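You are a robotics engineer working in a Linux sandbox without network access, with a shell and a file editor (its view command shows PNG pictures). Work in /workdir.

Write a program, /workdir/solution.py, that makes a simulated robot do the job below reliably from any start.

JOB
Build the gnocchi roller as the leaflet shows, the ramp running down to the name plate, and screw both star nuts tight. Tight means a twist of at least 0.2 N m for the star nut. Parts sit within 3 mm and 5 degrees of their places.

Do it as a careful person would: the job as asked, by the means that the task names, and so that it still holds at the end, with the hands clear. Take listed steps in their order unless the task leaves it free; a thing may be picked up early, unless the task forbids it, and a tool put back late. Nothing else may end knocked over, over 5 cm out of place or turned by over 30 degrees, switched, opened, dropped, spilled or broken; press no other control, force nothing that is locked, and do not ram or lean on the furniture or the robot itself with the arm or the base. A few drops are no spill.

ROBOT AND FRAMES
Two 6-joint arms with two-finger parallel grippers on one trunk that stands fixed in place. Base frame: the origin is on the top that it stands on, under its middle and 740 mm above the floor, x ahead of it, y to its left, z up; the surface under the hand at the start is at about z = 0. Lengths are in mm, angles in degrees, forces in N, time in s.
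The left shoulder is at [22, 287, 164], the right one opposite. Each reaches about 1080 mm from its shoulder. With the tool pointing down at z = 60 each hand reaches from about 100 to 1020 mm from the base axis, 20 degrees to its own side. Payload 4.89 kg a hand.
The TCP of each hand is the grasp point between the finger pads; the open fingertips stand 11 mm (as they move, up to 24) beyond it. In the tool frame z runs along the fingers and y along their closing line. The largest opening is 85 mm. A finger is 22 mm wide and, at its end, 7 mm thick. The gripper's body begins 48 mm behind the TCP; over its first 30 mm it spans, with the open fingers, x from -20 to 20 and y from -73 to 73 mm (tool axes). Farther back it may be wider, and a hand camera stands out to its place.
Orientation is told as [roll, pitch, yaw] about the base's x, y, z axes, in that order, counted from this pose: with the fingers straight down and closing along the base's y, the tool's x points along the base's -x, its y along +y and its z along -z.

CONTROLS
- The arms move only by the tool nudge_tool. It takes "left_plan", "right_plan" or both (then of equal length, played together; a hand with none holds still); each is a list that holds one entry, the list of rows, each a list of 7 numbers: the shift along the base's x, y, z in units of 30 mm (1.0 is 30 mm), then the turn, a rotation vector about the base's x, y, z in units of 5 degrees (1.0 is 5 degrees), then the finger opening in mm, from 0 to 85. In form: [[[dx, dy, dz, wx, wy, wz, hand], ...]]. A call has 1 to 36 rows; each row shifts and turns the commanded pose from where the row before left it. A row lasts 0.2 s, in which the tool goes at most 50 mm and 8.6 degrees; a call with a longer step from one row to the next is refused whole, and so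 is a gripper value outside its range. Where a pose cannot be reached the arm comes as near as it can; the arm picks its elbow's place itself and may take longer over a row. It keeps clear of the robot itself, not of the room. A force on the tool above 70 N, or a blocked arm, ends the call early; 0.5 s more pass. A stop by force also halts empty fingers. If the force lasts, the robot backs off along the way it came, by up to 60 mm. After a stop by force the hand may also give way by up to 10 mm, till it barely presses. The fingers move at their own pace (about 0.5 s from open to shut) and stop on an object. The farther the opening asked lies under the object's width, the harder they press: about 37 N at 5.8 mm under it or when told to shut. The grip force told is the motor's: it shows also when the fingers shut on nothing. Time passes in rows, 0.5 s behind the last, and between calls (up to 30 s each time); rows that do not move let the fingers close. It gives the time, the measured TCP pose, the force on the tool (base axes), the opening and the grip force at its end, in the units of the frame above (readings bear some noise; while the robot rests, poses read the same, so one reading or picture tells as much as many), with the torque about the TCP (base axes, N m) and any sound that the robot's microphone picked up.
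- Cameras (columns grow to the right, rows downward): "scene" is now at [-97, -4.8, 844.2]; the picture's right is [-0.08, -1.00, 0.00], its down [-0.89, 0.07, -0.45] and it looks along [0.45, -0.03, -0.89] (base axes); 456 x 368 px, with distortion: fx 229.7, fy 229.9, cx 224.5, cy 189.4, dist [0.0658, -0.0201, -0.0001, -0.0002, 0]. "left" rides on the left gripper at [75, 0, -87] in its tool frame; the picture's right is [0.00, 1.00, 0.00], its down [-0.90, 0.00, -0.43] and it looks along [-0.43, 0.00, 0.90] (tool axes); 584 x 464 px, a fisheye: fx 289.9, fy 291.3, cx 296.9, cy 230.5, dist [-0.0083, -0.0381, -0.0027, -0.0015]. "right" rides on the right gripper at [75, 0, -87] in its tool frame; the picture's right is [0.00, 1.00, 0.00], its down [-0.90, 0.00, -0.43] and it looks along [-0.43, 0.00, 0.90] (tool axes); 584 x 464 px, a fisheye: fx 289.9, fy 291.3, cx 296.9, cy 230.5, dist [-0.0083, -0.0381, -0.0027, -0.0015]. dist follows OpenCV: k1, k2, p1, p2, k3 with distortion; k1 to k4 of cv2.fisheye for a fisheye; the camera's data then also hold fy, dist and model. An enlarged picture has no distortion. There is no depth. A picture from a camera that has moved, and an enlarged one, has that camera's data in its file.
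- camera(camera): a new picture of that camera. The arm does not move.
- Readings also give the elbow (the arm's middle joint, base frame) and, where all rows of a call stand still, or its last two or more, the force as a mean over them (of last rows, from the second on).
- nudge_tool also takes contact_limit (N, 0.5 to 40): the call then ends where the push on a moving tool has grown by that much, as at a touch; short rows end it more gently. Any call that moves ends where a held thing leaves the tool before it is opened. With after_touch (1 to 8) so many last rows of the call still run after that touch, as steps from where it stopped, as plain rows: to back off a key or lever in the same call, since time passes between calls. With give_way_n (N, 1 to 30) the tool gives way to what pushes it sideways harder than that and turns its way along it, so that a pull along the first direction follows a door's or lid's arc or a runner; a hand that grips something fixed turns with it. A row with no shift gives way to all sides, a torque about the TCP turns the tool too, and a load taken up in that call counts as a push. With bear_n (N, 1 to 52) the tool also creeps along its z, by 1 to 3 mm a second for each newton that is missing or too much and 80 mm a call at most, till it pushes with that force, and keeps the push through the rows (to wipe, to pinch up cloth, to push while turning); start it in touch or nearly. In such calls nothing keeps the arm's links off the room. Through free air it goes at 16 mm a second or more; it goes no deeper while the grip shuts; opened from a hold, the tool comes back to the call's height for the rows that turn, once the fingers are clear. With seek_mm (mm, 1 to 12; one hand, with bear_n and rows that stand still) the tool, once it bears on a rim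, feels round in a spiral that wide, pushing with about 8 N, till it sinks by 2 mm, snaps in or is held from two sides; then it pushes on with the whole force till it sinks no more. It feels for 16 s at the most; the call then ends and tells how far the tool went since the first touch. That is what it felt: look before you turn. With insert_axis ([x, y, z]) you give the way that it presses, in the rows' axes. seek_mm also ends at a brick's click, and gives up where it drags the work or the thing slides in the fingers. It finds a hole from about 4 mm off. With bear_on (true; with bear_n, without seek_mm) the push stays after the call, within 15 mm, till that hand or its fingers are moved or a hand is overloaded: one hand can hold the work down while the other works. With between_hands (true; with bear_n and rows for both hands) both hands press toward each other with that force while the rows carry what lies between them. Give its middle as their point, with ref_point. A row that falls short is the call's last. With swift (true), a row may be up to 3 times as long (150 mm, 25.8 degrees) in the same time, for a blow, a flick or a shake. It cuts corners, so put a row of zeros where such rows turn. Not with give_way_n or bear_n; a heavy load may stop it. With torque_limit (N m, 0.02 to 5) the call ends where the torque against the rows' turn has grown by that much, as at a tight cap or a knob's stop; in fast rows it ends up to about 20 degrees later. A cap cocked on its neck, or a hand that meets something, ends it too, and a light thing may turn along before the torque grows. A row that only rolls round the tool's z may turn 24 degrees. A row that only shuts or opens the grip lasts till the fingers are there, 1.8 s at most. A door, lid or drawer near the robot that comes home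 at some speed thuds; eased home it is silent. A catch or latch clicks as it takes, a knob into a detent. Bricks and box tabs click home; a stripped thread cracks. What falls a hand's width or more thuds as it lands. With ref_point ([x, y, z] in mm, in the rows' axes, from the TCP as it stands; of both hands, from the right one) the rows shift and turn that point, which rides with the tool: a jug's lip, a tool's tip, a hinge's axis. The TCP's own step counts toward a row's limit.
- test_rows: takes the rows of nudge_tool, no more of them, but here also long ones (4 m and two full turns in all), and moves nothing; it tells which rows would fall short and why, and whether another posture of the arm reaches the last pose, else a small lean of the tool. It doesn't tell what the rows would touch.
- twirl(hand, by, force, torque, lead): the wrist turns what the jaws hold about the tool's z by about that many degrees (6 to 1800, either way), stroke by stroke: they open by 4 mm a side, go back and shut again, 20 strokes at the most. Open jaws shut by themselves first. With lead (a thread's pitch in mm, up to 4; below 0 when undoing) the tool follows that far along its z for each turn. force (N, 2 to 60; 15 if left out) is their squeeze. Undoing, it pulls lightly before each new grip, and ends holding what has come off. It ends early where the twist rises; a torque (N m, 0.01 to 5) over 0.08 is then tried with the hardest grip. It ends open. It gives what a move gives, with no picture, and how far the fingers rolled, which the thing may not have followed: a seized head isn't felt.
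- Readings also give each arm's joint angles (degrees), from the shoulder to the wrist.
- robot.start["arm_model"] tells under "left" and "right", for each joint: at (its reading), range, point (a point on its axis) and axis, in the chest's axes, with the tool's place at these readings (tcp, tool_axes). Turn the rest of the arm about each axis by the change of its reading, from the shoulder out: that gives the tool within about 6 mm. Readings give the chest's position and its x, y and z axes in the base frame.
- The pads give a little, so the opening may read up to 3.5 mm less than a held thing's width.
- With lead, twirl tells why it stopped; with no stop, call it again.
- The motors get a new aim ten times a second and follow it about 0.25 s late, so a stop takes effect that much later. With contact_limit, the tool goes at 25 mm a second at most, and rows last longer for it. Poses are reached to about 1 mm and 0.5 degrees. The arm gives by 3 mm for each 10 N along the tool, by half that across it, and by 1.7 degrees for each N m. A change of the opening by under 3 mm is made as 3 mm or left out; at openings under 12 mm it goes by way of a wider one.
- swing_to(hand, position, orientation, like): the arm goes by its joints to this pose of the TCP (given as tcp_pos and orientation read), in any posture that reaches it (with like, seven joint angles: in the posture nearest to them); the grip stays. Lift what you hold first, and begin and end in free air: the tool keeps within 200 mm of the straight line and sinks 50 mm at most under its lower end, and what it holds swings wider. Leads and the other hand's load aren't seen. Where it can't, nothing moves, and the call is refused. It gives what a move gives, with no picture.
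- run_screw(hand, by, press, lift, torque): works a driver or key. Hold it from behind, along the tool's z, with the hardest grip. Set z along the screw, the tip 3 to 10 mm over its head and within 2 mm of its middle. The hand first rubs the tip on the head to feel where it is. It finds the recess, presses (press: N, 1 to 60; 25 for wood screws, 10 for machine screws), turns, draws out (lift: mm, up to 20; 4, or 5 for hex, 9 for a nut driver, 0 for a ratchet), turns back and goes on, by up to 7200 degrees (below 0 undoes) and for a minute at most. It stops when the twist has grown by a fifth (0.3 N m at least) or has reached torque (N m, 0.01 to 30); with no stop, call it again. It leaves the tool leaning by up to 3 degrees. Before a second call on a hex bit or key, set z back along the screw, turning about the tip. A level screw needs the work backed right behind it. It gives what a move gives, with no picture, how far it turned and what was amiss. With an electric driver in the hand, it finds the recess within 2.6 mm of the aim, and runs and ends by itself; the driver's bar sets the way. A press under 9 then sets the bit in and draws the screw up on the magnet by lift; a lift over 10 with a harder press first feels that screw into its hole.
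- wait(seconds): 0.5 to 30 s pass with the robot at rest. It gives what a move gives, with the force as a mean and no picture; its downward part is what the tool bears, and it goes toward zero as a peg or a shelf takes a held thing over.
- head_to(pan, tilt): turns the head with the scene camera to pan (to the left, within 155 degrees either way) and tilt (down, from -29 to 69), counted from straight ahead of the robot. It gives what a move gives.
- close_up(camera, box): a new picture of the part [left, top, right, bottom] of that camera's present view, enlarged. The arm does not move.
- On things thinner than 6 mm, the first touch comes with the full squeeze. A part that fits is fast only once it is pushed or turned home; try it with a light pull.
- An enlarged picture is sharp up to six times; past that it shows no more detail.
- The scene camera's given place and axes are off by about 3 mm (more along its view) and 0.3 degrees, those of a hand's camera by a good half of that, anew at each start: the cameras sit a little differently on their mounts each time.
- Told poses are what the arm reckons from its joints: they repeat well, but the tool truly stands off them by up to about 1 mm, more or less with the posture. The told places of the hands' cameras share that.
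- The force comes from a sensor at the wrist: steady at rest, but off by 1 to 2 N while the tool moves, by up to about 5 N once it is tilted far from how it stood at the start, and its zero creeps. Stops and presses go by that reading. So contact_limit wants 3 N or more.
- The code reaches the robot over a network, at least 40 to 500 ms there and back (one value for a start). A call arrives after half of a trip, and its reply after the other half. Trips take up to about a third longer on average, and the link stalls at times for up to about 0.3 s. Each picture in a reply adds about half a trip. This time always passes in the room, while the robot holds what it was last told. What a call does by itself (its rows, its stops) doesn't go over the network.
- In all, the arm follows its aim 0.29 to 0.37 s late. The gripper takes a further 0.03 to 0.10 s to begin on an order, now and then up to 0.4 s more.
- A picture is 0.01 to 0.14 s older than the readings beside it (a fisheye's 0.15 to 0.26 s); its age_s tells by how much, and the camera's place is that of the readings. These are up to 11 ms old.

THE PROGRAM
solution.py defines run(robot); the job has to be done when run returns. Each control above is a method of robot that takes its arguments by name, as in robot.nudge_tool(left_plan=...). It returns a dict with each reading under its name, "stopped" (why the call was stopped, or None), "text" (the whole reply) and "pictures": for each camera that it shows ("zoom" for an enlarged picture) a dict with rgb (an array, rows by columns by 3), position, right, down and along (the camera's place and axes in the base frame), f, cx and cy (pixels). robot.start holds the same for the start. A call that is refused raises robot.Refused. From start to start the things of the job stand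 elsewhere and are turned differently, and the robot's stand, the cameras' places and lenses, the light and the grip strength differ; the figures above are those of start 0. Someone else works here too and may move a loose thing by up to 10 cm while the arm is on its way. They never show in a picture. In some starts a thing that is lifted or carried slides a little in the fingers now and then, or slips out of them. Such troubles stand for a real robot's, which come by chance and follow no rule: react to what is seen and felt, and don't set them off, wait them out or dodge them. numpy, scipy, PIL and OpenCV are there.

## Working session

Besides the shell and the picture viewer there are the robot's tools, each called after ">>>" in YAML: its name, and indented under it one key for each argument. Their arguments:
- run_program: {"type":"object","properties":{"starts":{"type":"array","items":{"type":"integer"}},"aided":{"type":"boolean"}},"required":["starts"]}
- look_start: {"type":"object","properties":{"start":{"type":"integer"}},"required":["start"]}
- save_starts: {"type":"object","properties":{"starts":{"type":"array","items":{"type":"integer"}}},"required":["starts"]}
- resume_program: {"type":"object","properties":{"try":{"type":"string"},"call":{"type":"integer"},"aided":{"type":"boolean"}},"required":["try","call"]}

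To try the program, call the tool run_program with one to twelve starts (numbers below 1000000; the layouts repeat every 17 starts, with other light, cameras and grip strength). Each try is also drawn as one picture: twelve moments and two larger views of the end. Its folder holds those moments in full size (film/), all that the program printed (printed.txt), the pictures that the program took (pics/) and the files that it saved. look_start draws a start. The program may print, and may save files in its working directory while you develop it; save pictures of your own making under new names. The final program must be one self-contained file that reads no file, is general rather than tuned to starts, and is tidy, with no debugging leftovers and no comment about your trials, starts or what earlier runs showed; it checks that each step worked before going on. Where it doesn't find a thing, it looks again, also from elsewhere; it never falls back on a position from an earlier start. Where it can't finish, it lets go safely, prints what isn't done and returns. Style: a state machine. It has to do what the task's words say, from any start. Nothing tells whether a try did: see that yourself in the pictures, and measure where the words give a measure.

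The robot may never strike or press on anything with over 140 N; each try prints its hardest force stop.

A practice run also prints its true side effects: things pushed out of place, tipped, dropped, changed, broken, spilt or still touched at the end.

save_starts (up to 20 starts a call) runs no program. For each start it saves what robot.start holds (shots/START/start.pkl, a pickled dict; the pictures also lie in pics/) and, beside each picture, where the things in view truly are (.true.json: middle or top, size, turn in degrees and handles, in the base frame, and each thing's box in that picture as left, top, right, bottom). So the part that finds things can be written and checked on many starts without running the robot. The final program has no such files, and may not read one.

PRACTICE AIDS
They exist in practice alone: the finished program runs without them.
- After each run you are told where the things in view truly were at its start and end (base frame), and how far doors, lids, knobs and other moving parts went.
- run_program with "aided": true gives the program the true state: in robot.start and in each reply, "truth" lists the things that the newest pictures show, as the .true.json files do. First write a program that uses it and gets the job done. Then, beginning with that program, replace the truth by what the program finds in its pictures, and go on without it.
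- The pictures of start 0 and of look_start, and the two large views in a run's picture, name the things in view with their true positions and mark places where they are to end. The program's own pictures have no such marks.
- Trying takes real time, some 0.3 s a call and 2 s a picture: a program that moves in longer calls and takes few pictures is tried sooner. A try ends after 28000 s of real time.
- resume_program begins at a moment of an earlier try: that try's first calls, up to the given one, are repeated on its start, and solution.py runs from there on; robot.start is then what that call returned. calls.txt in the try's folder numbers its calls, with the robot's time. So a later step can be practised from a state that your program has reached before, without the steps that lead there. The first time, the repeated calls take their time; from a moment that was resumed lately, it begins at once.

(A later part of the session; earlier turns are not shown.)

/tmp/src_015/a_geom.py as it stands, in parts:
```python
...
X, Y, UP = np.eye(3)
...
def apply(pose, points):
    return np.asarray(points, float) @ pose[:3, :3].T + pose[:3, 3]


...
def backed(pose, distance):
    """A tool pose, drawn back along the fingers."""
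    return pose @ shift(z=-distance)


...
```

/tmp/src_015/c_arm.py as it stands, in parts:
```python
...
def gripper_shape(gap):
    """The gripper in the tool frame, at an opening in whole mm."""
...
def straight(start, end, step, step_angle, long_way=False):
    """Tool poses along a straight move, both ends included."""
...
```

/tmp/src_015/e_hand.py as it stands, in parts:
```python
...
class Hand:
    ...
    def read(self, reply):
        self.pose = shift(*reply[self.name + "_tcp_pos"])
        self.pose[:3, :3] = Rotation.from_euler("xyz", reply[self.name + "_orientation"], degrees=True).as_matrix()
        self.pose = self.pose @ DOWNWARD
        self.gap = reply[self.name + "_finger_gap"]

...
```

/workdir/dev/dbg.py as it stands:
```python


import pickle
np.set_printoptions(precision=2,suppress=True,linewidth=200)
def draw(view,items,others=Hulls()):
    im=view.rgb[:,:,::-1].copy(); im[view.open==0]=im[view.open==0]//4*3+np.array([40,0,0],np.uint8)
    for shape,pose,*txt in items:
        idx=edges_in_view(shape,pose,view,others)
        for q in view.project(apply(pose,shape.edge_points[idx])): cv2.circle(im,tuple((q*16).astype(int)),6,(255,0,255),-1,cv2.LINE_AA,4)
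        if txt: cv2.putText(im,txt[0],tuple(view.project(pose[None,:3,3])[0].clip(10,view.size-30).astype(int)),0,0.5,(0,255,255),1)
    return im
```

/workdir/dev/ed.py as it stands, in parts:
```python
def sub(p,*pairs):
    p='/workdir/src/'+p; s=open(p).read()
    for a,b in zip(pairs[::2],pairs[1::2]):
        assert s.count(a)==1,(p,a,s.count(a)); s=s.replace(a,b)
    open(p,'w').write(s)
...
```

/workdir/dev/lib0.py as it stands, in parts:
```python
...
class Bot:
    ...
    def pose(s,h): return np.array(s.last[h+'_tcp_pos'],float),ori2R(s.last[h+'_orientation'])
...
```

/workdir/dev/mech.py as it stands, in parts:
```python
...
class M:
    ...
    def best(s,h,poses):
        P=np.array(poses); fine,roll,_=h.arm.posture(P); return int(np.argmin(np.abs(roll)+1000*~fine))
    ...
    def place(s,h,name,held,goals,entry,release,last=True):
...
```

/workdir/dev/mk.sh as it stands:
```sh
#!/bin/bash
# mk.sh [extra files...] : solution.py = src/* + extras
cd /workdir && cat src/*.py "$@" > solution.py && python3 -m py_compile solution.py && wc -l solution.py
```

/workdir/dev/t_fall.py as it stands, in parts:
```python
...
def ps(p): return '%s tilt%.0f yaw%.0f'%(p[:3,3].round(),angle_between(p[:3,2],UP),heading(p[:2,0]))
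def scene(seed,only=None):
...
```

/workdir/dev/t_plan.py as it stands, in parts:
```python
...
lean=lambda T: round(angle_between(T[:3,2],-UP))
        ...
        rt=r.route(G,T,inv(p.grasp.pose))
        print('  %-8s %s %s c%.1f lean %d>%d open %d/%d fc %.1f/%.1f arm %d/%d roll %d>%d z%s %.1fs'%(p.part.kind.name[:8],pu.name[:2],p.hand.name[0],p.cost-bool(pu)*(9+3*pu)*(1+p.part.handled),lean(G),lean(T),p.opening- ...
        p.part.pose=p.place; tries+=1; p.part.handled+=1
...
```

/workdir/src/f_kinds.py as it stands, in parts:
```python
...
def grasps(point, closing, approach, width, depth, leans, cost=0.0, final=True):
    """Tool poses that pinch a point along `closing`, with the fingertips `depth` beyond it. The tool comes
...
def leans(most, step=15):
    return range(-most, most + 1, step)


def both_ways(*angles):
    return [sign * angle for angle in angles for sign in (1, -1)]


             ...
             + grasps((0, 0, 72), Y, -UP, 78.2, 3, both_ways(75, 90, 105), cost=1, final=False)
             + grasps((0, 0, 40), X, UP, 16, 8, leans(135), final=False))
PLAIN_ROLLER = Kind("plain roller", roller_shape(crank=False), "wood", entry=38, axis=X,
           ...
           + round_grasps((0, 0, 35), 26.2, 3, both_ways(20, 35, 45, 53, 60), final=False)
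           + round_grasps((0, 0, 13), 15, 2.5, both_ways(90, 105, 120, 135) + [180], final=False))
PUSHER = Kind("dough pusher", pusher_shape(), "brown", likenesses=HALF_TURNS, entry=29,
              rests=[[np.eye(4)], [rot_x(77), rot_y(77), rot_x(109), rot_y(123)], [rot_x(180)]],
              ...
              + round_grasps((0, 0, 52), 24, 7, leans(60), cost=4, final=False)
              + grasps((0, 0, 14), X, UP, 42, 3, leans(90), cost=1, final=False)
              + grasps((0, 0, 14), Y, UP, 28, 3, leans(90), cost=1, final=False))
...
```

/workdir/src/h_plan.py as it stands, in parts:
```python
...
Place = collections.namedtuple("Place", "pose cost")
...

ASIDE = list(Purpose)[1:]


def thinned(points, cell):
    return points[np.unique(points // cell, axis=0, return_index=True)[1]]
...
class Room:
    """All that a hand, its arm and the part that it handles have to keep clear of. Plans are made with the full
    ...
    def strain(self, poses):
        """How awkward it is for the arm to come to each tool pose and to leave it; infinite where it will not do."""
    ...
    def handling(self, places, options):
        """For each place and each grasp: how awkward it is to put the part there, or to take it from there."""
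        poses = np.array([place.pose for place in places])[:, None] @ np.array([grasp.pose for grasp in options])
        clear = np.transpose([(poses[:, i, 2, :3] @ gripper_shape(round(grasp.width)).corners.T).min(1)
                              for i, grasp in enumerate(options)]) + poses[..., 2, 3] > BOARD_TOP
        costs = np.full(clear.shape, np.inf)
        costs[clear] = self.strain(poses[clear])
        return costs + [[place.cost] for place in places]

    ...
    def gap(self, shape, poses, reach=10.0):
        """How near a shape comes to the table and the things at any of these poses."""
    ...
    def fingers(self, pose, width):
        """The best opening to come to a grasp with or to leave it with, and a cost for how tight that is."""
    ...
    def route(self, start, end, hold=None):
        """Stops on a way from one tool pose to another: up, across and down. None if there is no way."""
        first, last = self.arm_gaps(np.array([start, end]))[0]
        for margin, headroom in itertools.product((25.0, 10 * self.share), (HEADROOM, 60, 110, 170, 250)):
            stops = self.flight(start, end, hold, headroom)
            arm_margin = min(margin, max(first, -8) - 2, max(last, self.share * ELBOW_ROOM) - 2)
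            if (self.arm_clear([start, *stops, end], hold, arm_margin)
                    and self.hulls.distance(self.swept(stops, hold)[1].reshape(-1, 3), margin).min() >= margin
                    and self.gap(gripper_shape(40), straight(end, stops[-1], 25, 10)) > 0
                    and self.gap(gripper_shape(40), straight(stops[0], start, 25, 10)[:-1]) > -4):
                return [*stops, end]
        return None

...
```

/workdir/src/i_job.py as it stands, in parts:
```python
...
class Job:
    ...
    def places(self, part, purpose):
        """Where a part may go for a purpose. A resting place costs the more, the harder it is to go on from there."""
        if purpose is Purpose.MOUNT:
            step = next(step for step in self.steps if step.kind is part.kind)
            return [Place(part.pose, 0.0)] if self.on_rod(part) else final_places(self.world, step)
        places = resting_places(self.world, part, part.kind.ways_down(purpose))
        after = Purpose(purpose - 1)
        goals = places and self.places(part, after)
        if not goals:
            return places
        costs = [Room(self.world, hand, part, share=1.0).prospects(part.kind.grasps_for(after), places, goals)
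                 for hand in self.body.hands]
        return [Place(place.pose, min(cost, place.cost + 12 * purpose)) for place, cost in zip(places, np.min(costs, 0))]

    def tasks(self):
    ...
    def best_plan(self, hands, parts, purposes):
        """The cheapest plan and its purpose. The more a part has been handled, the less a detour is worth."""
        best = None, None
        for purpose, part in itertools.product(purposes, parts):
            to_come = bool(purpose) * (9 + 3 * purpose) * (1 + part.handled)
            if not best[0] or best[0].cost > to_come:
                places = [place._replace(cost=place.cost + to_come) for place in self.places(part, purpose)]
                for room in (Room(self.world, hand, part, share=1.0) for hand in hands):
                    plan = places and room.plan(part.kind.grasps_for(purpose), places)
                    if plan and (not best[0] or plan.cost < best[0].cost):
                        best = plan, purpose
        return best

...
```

View /workdir/view/a.png

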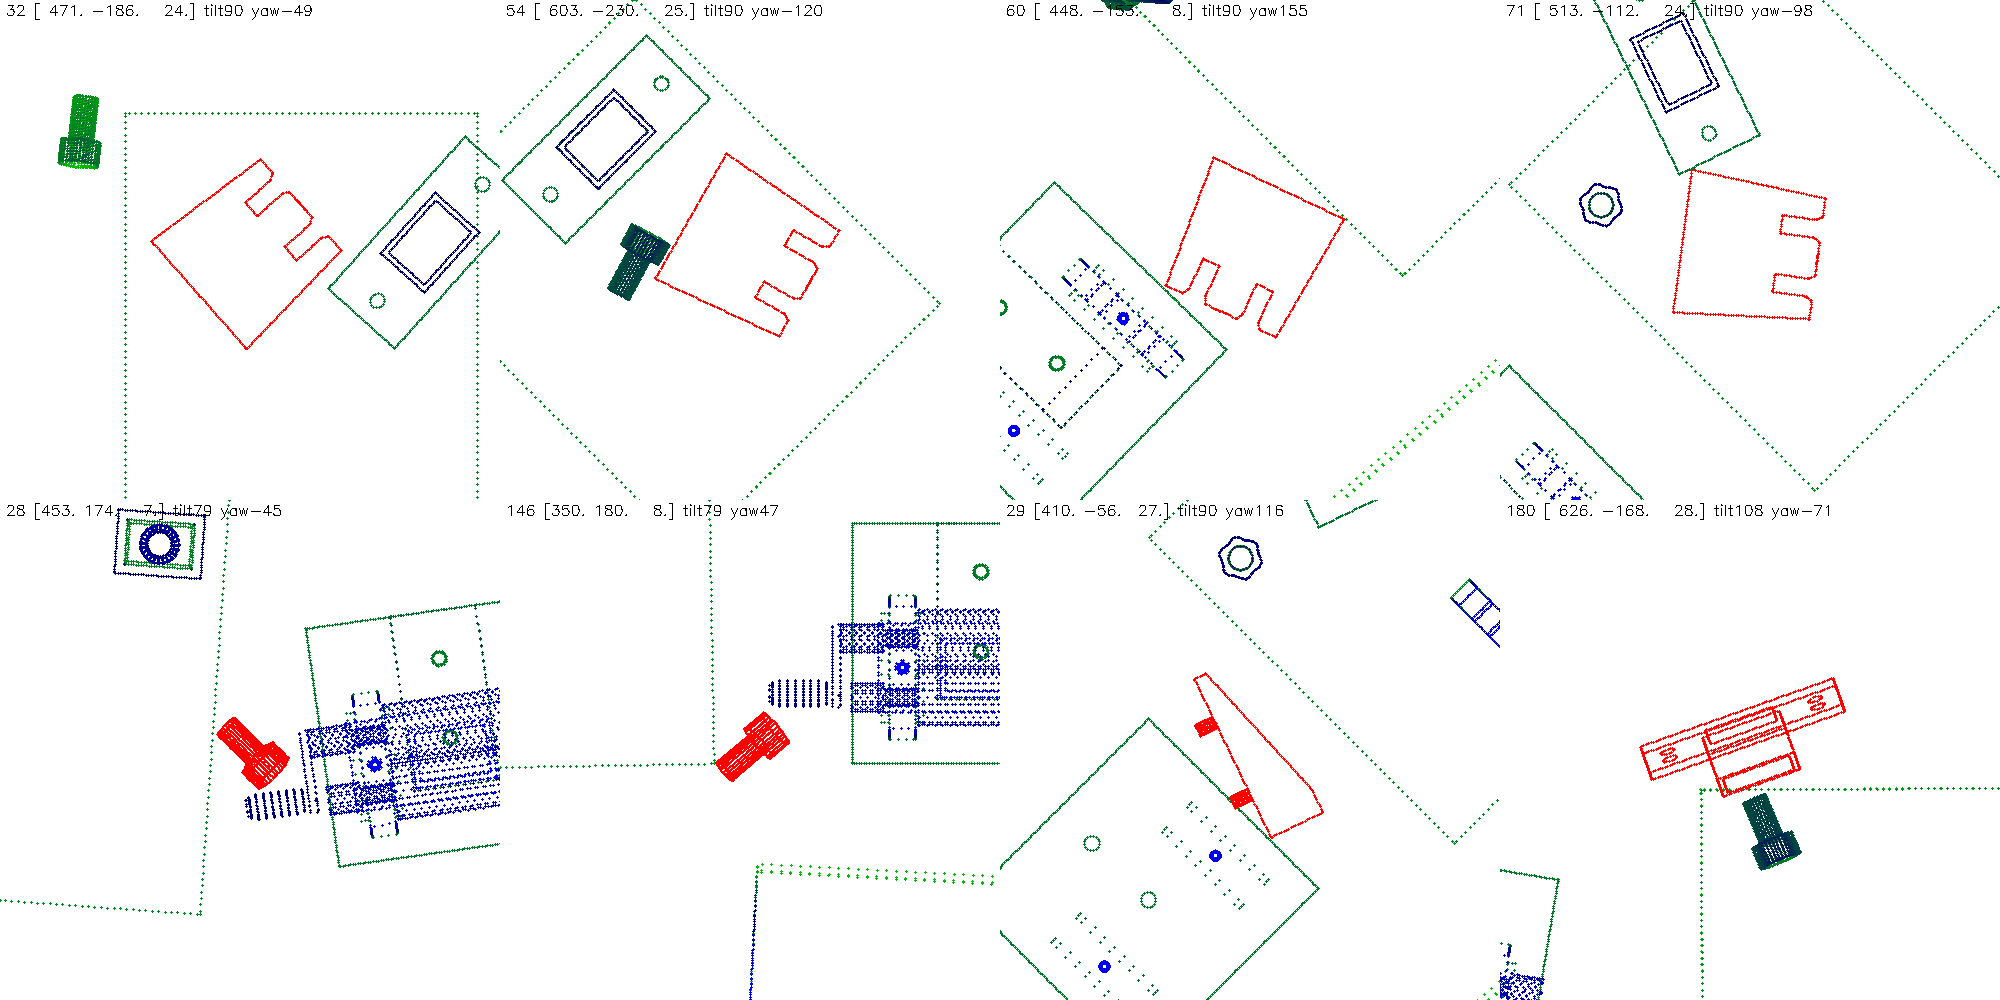

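```bash
cd /workdir && export OMP_NUM_THREADS=1 && cat > /tmp/t2.py <<'E'
import sys; seeds=[int(a) for a in sys.argv[1:]]; sys.argv=['v']
exec(open('/workdir/dev/t_fall.py').read())
for seed in seeds:
    j,w,part,d,k,g=scene(seed); print(seed,ps(part.pose))
    for h in j.body.hands:
        r=Room(w,h,part,1.0); G=part.kind.grasps; P=part.pose@np.array([g.pose for g in G]); S=r.strain(P)
        for i in np.argsort(S)[:6]:
            if np.isfinite(S[i]):
                g=G[i]; print('  ',h.name,g.width,'lean',lean(P[i]),'strain %.1f'%S[i],r.fingers(P[i],g.width),'shut %.1f'%r.gap(gripper_shape(round(g.width)),[P[i]]),'low %.1f'%apply(P[i],gripper_shape(round(g.width)).points)[:,2].min())
E
python3 /tmp/t2.py 54 71 32 28 146
```

```text
54 [ 603. -230.   25.] tilt90 yaw-120
   left 78.2 lean 0 strain 0.2 Fingers(cost=inf, opening=None) shut -0.3 low 21.5
   left 78.2 lean 15 strain 0.5 Fingers(cost=inf, opening=None) shut -0.2 low 18.8
   left 78.2 lean 0 strain 0.5 Fingers(cost=inf, opening=None) shut -0.3 low 21.5
   left 78.2 lean 15 strain 0.7 Fingers(cost=inf, opening=None) shut -0.2 low 18.8
71 [ 513. -112.   24.] tilt90 yaw-98
   left 78.2 lean 0 strain 0.1 Fingers(cost=1.5720000000000005, opening=85.0) shut 4.9 low 20.9
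   left 78.2 lean 15 strain 0.3 Fingers(cost=np.float64(1.6888991758014065), opening=85.0) shut 2.2 low 18.2
   left 78.2 lean 15 strain 0.4 Fingers(cost=np.float64(1.688899175782874), opening=85.0) shut 2.2 low 18.2
   left 78.2 lean 0 strain 0.7 Fingers(cost=1.5720000000000005, opening=85.0) shut 4.9 low 20.9
   left 78.2 lean 15 strain 0.9 Fingers(cost=np.float64(1.688899175782874), opening=85.0) shut 2.2 low 18.2
   left 78.2 lean 15 strain 1.0 Fingers(cost=np.float64(1.6888991758014043), opening=85.0) shut 2.2 low 18.2
32 [ 471. -186.   24.] tilt90 yaw-49
   left 78.2 lean 15 strain 0.2 Fingers(cost=np.float64(2.2240935360516016), opening=83) shut 2.1 low 18.2
   left 78.2 lean 0 strain 1.0 Fingers(cost=np.float64(1.7070199167288138), opening=85.0) shut 2.2 low 20.9
   right 78.2 lean 15 strain 5.1 Fingers(cost=np.float64(2.2240935360516016), opening=83) shut 2.1 low 18.2
   right 78.2 lean 15 strain 5.6 Fingers(cost=np.float64(2.2240935360516016), opening=83) shut 2.1 low 18.2
28 [453. 174.   7.] tilt79 yaw-45
   left 15 lean 11 strain 0.3 Fingers(cost=inf, opening=None) shut -1.4 low 5.2
   left 15 lean 13 strain 0.3 Fingers(cost=inf, opening=None) shut -2.8 low 4.1
   left 15 lean 13 strain 0.3 Fingers(cost=inf, opening=None) shut -0.3 low 4.1
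   left 15 lean 16 strain 0.4 Fingers(cost=inf, opening=None) shut -2.7 low 2.8
   left 15 lean 16 strain 0.4 Fingers(cost=inf, opening=None) shut -0.1 low 2.8
   left 15 lean 21 strain 0.6 Fingers(cost=inf, opening=None) shut -3.0 low 1.5
   right 15 lean 13 strain 0.2 Fingers(cost=inf, opening=None) shut -2.8 low 4.1
   right 15 lean 16 strain 0.3 Fingers(cost=inf, opening=None) shut -2.7 low 2.8
   right 15 lean 11 strain 0.3 Fingers(cost=inf, opening=None) shut -1.4 low 5.2
   right 26.2 lean 19 strain 0.4 Fingers(cost=inf, opening=None) shut -7.0 low 7.5
   right 26.2 lean 20 strain 0.4 Fingers(cost=inf, opening=None) shut -7.3 low 5.9
   right 26.2 lean 20 strain 0.4 Fingers(cost=inf, opening=None) shut -7.7 low 5.9
146 [350. 180.   8.] tilt79 yaw47
   left 15 lean 11 strain 0.2 Fingers(cost=inf, opening=None) shut -1.8 low 5.6
   left 15 lean 13 strain 0.2 Fingers(cost=inf, opening=None) shut -1.6 low 4.5
   left 15 lean 13 strain 0.2 Fingers(cost=inf, opening=None) shut -3.2 low 4.5
   left 15 lean 16 strain 0.3 Fingers(cost=inf, opening=None) shut -3.9 low 3.2
   left 26.2 lean 19 strain 0.4 Fingers(cost=inf, opening=None) shut -6.7 low 7.9
   left 26.2 lean 20 strain 0.4 Fingers(cost=inf, opening=None) shut -6.3 low 6.3
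   right 15 lean 11 strain 0.4 Fingers(cost=inf, opening=None) shut -1.8 low 5.6
   right 15 lean 13 strain 0.4 Fingers(cost=inf, opening=None) shut -3.2 low 4.5
   right 15 lean 13 strain 0.4 Fingers(cost=inf, opening=None) shut -1.6 low 4.5
   right 15 lean 16 strain 0.5 Fingers(cost=inf, opening=None) shut -3.9 low 3.2
   right 15 lean 11 strain 0.6 Fingers(cost=inf, opening=None) shut -1.8 low 5.6
   right 15 lean 13 strain 0.6 Fingers(cost=inf, opening=None) shut -1.6 low 4.5
```

```bash
cd /workdir && export OMP_NUM_THREADS=1 OPENBLAS_NUM_THREADS=1 && python3 - <<'E'
exec(open('/workdir/dev/ed.py').read())
sub('h_plan.py','''                    and self.gap(gripper_shape(40), straight(end, stops[-1], 25, 10)) > 0
                    and self.gap(gripper_shape(40), straight(stops[0], start, 25, 10)[:-1]) > -4):
''','''                    and self.gap(gripper_shape(40), backed(straight(end, stops[-1], 25, 10), 10)) > 0
                    and self.gap(gripper_shape(40), backed(straight(stops[0], start, 25, 10)[:-1], 10)) > -4):
''')
sub('f_kinds.py','''             + grasps((0, 0, 40), X, UP, 16, 8, leans(135), final=False))''','''             + grasps((5, 0, 75), Y, -X, 25.8, 2.5, [0], cost=2, final=False)
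             + grasps((-5, 0, 75), Y, X, 25.8, 2.5, [0], cost=2, final=False)
             + grasps((0, 0, 40), X, UP, 16, 8, leans(135), final=False))''',
'''both_ways(90, 105, 120, 135) + [180], final=False))''','''both_ways(90, 105, 120, 135) + [180], final=False)
           + grasps((0, 0, 21), UP, X, 42, 2, range(0, 360, 15), cost=2, final=False))''',
'''              + grasps((0, 0, 14), X, UP, 42, 3''','''              + grasps((0, 0, 30), UP, X, 60.5, 4, range(0, 360, 15), cost=2, final=False)
              + grasps((0, 0, 14), X, UP, 42, 3''')
E
(timeout 570 python3 dev/t_fall.py 32,54,60,71,28,146,180,45,150,157,173,198 0 > /tmp/fa.txt 2>&1 &) ; timeout 570 python3 dev/t_plan.py > /tmp/plan.txt 2>&1; cat /tmp/fa.txt | cut -c1-130; grep -v " MO " /tmp/plan.txt | cut -c1-140
```

```text
ok   32 _start8 side f rest 1 on 16 [ 471. -186.   24.] tilt90 yaw-49 LAY20 MOU11 3s
ok   54 start13 side f rest 1 on 17 [ 603. -230.   25.] tilt90 yaw-120 *LAY12 LAY21 MOU11 31s
ok   60 start10 side f rest 1 on 0 [ 448. -153.    8.] tilt90 yaw155 LAY18 STA15 MOU2 6s
ok   71 _start9 side f rest 1 on 16 [ 513. -112.   24.] tilt90 yaw-98 LAY23 STA19 MOU2 5s
FAIL 28 _start4 star n rest 1 on 0 [453. 174.   7.] tilt79 yaw-45 24s
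FAIL 146 _start8 star n rest 2 on 0 [350. 180.   8.] tilt79 yaw47 22s
FAIL 180 start11 hopper rest 1 on 0 [ 626. -168.   28.] tilt108 yaw-71 *STA6 16s
FAIL 45 _start8 hopper rest 2 on 16 [ 409. -276.   50.] tilt180 yaw63 LAY18 LAY16 LAY16 LAY16 LAY16 13s
FAIL 150 _start2 ramp rest 4 on 0 [ 349. -105.   27.] tilt90 yaw11 STA13 STA17 STA17 STA17 STA17 7s
FAIL 157 _start0 side f rest 3 on 16 [ 524. -191.  101.] tilt180 yaw10 LAY19 LAY14 LAY14 LAY14 LAY14 12s
FAIL 173 _start7 ramp rest 5 on 0 [424. -98.  23.] tilt163 yaw-100 MOV46 MOV45 MOV45 MOV45 MOV45 15s
FAIL 198 start16 star n rest 4 on 16 [451. 352.  58.] tilt180 yaw165 MOV31 LAY21 LAY7 LAY7 LAY7 78s
== _start0
  star nut ST l c6.8 lean 37>53 open 11/17 fc 1.1/0.0 arm 99/86 roll 25>-22 z[27, 32, 39, 45, 48, 48, 47] 24.4s
== _start1
  star nut ST r c5.6 lean 35>35 open 17/17 fc 0.0/0.0 arm 20/33 roll -16>-6 z[27, 27, 27, 27] 20.4s
  star nut ST r c8.3 lean 37>53 open 4/17 fc 2.0/0.0 arm 99/99 roll -62>49 z[28, 30, 35, 36, 42, 46, 48, 48] 20.5s
== start10
  star nut LA l c7.6 lean 34>11 open 18/18 fc 0.0/0.2 arm 99/99 roll -71>-22 z[32, 31, 26, 20] 35.5s
  star nut ST l c5.2 lean 26>53 open 17/17 fc 0.0/0.0 arm 99/99 roll -27>38 z[28, 32, 37, 42, 44, 44, 43] 2.2s
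== start11
  dough pu ST l c3.0 lean 1>0 open 18/18 fc 0.0/0.0 arm 99/99 roll 72>46 z[29, 114, 126, 126, 130, 130, 93, 27, 27] 3.3s
  hopper   ST l c7.7 lean 30>30 open 18/18 fc 0.0/0.0 arm 29/99 roll -8>79 z[53, 85, 88, 106, 133, 137, 138, 139, 139, 139, 135, 47, 29] 2.8
  star nut ST l c6.7 lean 25>60 open 17/17 fc 0.0/0.0 arm 32/99 roll 70>3 z[28, 33, 143, 170, 179, 179, 168, 151, 112, 85] 24.1s
== start13
  star nut LA l c6.1 lean 8>11 open 18/18 fc 0.0/0.0 arm 99/99 roll 10>37 z[27, 27, 25] 28.3s
  star nut ST l c4.9 lean 26>53 open 17/17 fc 0.0/0.0 arm 99/48 roll 27>-22 z[31, 37, 43, 46, 46, 44] 1.2s
== start15
  dough pu ST l c4.8 lean 15>15 open 18/18 fc 0.0/0.0 arm 99/99 roll -14>-26 z[91, 79, 79] 16.4s
  star nut ST l c8.2 lean 35>45 open 4/17 fc 2.6/0.0 arm 99/44 roll -8>-64 z[105, 145, 149, 160, 169, 144, 117, 64] 38.9s
  star nut LA l c6.7 lean 11>11 open 18/18 fc 0.0/0.0 arm 99/99 roll -43>-77 z[26, 26, 26] 22.1s
  star nut ST l c6.3 lean 20>60 open 17/17 fc 0.0/0.0 arm 34/52 roll 112>74 z[32, 41, 44, 44, 44] 10.9s
== start16
  star nut ST r c5.3 lean 35>35 open 17/17 fc 0.0/0.0 arm 22/33 roll -17>10 z[27, 27, 27, 27, 27] 20.7s
  star nut ST r c7.8 lean 37>53 open 17/17 fc 1.3/0.0 arm 99/99 roll -62>59 z[27, 30, 35, 36, 38, 43, 46, 47, 46] 23.4s
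== _start2
== _start3
  star nut LA l c7.2 lean 11>11 open 18/18 fc 0.2/0.3 arm 27/41 roll -21>-78 z[43, 43, 43, 43] 20.7s
  star nut ST r c5.8 lean 26>53 open 17/17 fc 0.0/0.0 arm 27/29 roll 56>46 z[32, 41, 46, 47, 46] 1.6s
== _start4
  star nut LA l c8.7 lean 39>11 open 18/18 fc 0.6/0.0 arm 32/99 roll 3>81 z[44, 44, 43, 38] 21.3s
  star nut ST l c5.1 lean 34>45 open 17/17 fc 0.0/0.0 arm 43/41 roll 60>92 z[33, 44, 49, 49, 48] 1.4s
== _start5
  dough pu ST r c2.7 lean 0>0 open 18/18 fc 0.0/0.0 arm 42/99 roll -33>-7 z[103, 148, 148, 148, 148, 148, 74, 44, 44] 3.8s
  star nut ST l c6.4 lean 18>60 open 17/17 fc 0.0/0.0 arm 29/31 roll -3>16 z[130, 130, 130, 130, 130, 141, 141] 25.1s
== _start6
  star nut ST r c8.0 lean 30>60 open 17/17 fc 1.2/0.0 arm 39/36 roll -24>-16 z[62, 75, 81, 81, 77, 77, 77, 51, 46] 23.4s
== _start7
  star nut LA r c6.3 lean 1>11 open 18/18 fc 0.0/0.1 arm 44/99 roll -39>52 z[26, 26, 26, 25, 24] 20.1s
  star nut ST r c5.2 lean 34>45 open 17/17 fc 0.1/0.0 arm 43/41 roll 29>-52 z[28, 33, 53, 53, 53, 53, 69] 1.4s
  dough pu ST l c10.4 lean 37>45 open 18/18 fc 0.4/0.0 arm 34/99 roll 100>22 z[87, 73, 73, 73, 72] 27.3s
== _start8
  star nut LA l c8.9 lean 26>11 open 12/18 fc 1.2/0.3 arm 43/99 roll -57>-21 z[55, 42, 37, 32] 22.4s
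```

```bash
cd /workdir && export OMP_NUM_THREADS=1 OPENBLAS_NUM_THREADS=1 && python3 - <<'E'
exec(open('/workdir/dev/ed.py').read())
sub('h_plan.py','''        costs[clear] = self.strain(poses[clear])
''','''        costs[clear] = np.concatenate([self.strain(few) for few in np.array_split(poses[clear], len(places) // 8 + 1)])
''')
sub('i_job.py','''            to_come = bool(purpose) * (9 + 3 * purpose) * (1 + part.handled)
            if not best[0] or best[0].cost > to_come:
                places = [place._replace(cost=place.cost + to_come) for place in self.places(part, purpose)]
''','''            detour = DETOURS[purpose] * (1 + part.handled)
            if not best[0] or best[0].cost > detour + EASIEST * purpose:
                places = [place._replace(cost=place.cost + detour) for place in self.places(part, purpose)]
''','''        return [Place(place.pose, min(cost, place.cost + 12 * purpose)) for place, cost in zip(places, np.min(costs, 0))]
''','''        costs = np.min([*costs, [place.cost + DETOURS[purpose] for place in places]], axis=0)
        return [Place(place.pose, cost) for place, cost in zip(places, costs)]
''')
sub('h_plan.py','''ASIDE = list(Purpose)[1:]
''','''ASIDE = list(Purpose)[1:]
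DETOURS = (0, 12, 15, 24)    # what each purpose costs before any move is counted
EASIEST = 3.5                # about the least that a move of a detour costs
''')
E
sed -i 's/bool(pu)\*(9+3\*pu)/DETOURS[pu]/' dev/t_plan.py dev/t_fall.py
(timeout 570 python3 dev/t_plan.py 0 1 10 11 13 15 16 > /tmp/plan1.txt 2>&1 &) ; timeout 570 /usr/bin/env python3 dev/t_plan.py 2 3 4 5 6 7 8 9 > /tmp/plan2.txt 2>&1; sleep 60; cat /tmp/plan1.txt /tmp/plan2.txt | grep  "==\|crank\| ST \| LA \|!!\|Error" | cut -c1-75,76-200 | sed 's/ z\[.*\]//'
```

```text
== _start0
  crank ro MO l c4.7 lean 10>55 open 17/17 fc 0.1/0.3 arm 99/99 roll 91>-40 3.3s
  star nut ST l c6.8 lean 37>53 open 11/17 fc 1.1/0.0 arm 99/86 roll 25>-22 1.1s
== _start1
  crank ro MO r c5.2 lean 12>55 open 17/17 fc 0.4/0.3 arm 31/27 roll -28>-106 2.3s
  star nut ST r c5.6 lean 35>35 open 17/17 fc 0.0/0.0 arm 20/33 roll -16>-6 2.5s
  star nut ST r c8.3 lean 37>53 open 4/17 fc 2.0/0.0 arm 99/99 roll -62>49 1.4s
== start10
  crank ro MO l c4.7 lean 4>55 open 17/17 fc 0.0/0.3 arm 99/99 roll 84>-41 3.1s
  star nut LA l c7.6 lean 34>11 open 18/18 fc 0.0/0.2 arm 99/99 roll -71>-22 16.6s
  star nut ST l c5.2 lean 26>53 open 17/17 fc 0.0/0.0 arm 99/99 roll -27>38 2.3s
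== start11
  dough pu ST l c3.0 lean 1>0 open 18/18 fc 0.0/0.0 arm 99/99 roll 72>46 3.2s
  crank ro MO l c4.4 lean 13>55 open 17/17 fc 0.0/0.3 arm 99/44 roll 5>-82 3.2s
  hopper   ST l c7.7 lean 30>30 open 18/18 fc 0.0/0.0 arm 29/99 roll -8>79 0.8s
  star nut ST l c6.7 lean 25>60 open 17/17 fc 0.0/0.0 arm 32/99 roll 70>3 1.2s
== start13
  crank ro MO l c4.7 lean 4>55 open 17/17 fc 0.0/0.3 arm 99/99 roll 86>-39 3.1s
  star nut LA l c6.1 lean 8>11 open 18/18 fc 0.0/0.0 arm 99/99 roll 10>37 13.1s
  star nut ST l c4.9 lean 26>53 open 17/17 fc 0.0/0.0 arm 99/48 roll 27>-22 1.3s
== start15
  dough pu ST l c4.8 lean 15>15 open 18/18 fc 0.0/0.0 arm 99/99 roll -14>-26 4.3s
  crank ro MO l c6.5 lean 3>55 open 4/17 fc 2.1/0.3 arm 99/99 roll -3>-76 3.2s
  star nut ST l c8.2 lean 35>45 open 4/17 fc 2.6/0.0 arm 99/44 roll -8>-64 2.5s
  star nut LA l c6.7 lean 11>11 open 18/18 fc 0.0/0.0 arm 99/99 roll -43>-77 10.8s
  star nut ST l c6.3 lean 20>60 open 17/17 fc 0.0/0.0 arm 34/52 roll 112>74 1.9s
== start16
  crank ro MO r c6.1 lean 12>45 open 17/17 fc 0.0/1.0 arm 44/30 roll -52>-109 3.0s
  star nut ST r c5.3 lean 35>35 open 17/17 fc 0.0/0.0 arm 22/33 roll -17>10 2.5s
  star nut ST r c7.8 lean 37>53 open 17/17 fc 1.3/0.0 arm 99/99 roll -62>59 1.5s
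== _start2
  crank ro MO r c4.9 lean 3>55 open 17/17 fc 0.0/0.3 arm 99/99 roll 87>41 2.5s
== _start3
  crank ro MO l c7.3 lean 7>40 open 17/17 fc 0.0/2.3 arm 41/24 roll -2>-72 3.5s
  star nut LA l c7.2 lean 11>11 open 18/18 fc 0.2/0.3 arm 27/41 roll -21>-78 12.2s
  star nut ST r c5.8 lean 26>53 open 17/17 fc 0.0/0.0 arm 27/29 roll 56>46 2.2s
== _start4
  crank ro MO l c4.3 lean 2>55 open 17/17 fc 0.0/0.3 arm 99/99 roll -3>-73 2.7s
  star nut LA l c8.7 lean 39>11 open 18/18 fc 0.6/0.0 arm 32/99 roll 3>81 10.7s
  star nut ST l c5.1 lean 34>45 open 17/17 fc 0.0/0.0 arm 43/41 roll 60>92 1.6s
== _start5
  dough pu ST r c2.7 lean 0>0 open 18/18 fc 0.0/0.0 arm 42/99 roll -33>-7 4.3s
  crank ro MO l c7.4 lean 8>40 open 17/17 fc 0.0/2.2 arm 99/23 roll 3>-71 4.1s
  star nut ST l c6.4 lean 18>60 open 17/17 fc 0.0/0.0 arm 29/31 roll -3>16 1.6s
== _start6
  crank ro MO r c7.8 lean 5>40 open 17/17 fc 0.0/2.2 arm 31/24 roll -51>-113 3.6s
  star nut ST r c8.0 lean 30>60 open 17/17 fc 1.2/0.0 arm 39/36 roll -24>-16 1.5s
== _start7
  crank ro MO l c5.4 lean 7>50 open 17/17 fc 0.0/1.5 arm 99/25 roll 2>-74 3.6s
  star nut LA r c6.3 lean 1>11 open 18/18 fc 0.0/0.1 arm 44/99 roll -39>52 10.8s
  star nut ST r c5.2 lean 34>45 open 17/17 fc 0.1/0.0 arm 43/41 roll 29>-52 1.8s
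  dough pu ST l c10.4 lean 37>45 open 18/18 fc 0.4/0.0 arm 34/99 roll 100>22 14.5s
== _start8
  star nut LA l c8.9 lean 26>11 open 12/18 fc 1.2/0.3 arm 43/99 roll -57>-21 12.0s
  crank ro MO l c4.4 lean 4>55 open 17/17 fc 0.0/0.3 arm 99/35 roll 0>-76 2.3s
  star nut ST l c7.5 lean 23>60 open 7/17 fc 1.4/0.0 arm 36/42 roll 33>-69 1.8s
  star nut ST l c5.8 lean 34>45 open 17/17 fc 0.4/0.0 arm 99/99 roll -10>-122 1.9s
== _start9
  crank ro MO l c5.3 lean 13>55 open 17/17 fc 0.9/0.3 arm 99/99 roll 74>-43 3.2s
```

```bash
cd /workdir && pkill -f t_plan; dev/mk.sh dev/dbg.py dev/log.py; awk 'length>120 {print FILENAME": "FNR}' src/*.py; df -h /workdir | tail -1
```

```text
2438 solution.py
/dev/vda        252G  3.4G   78G   5% /
```

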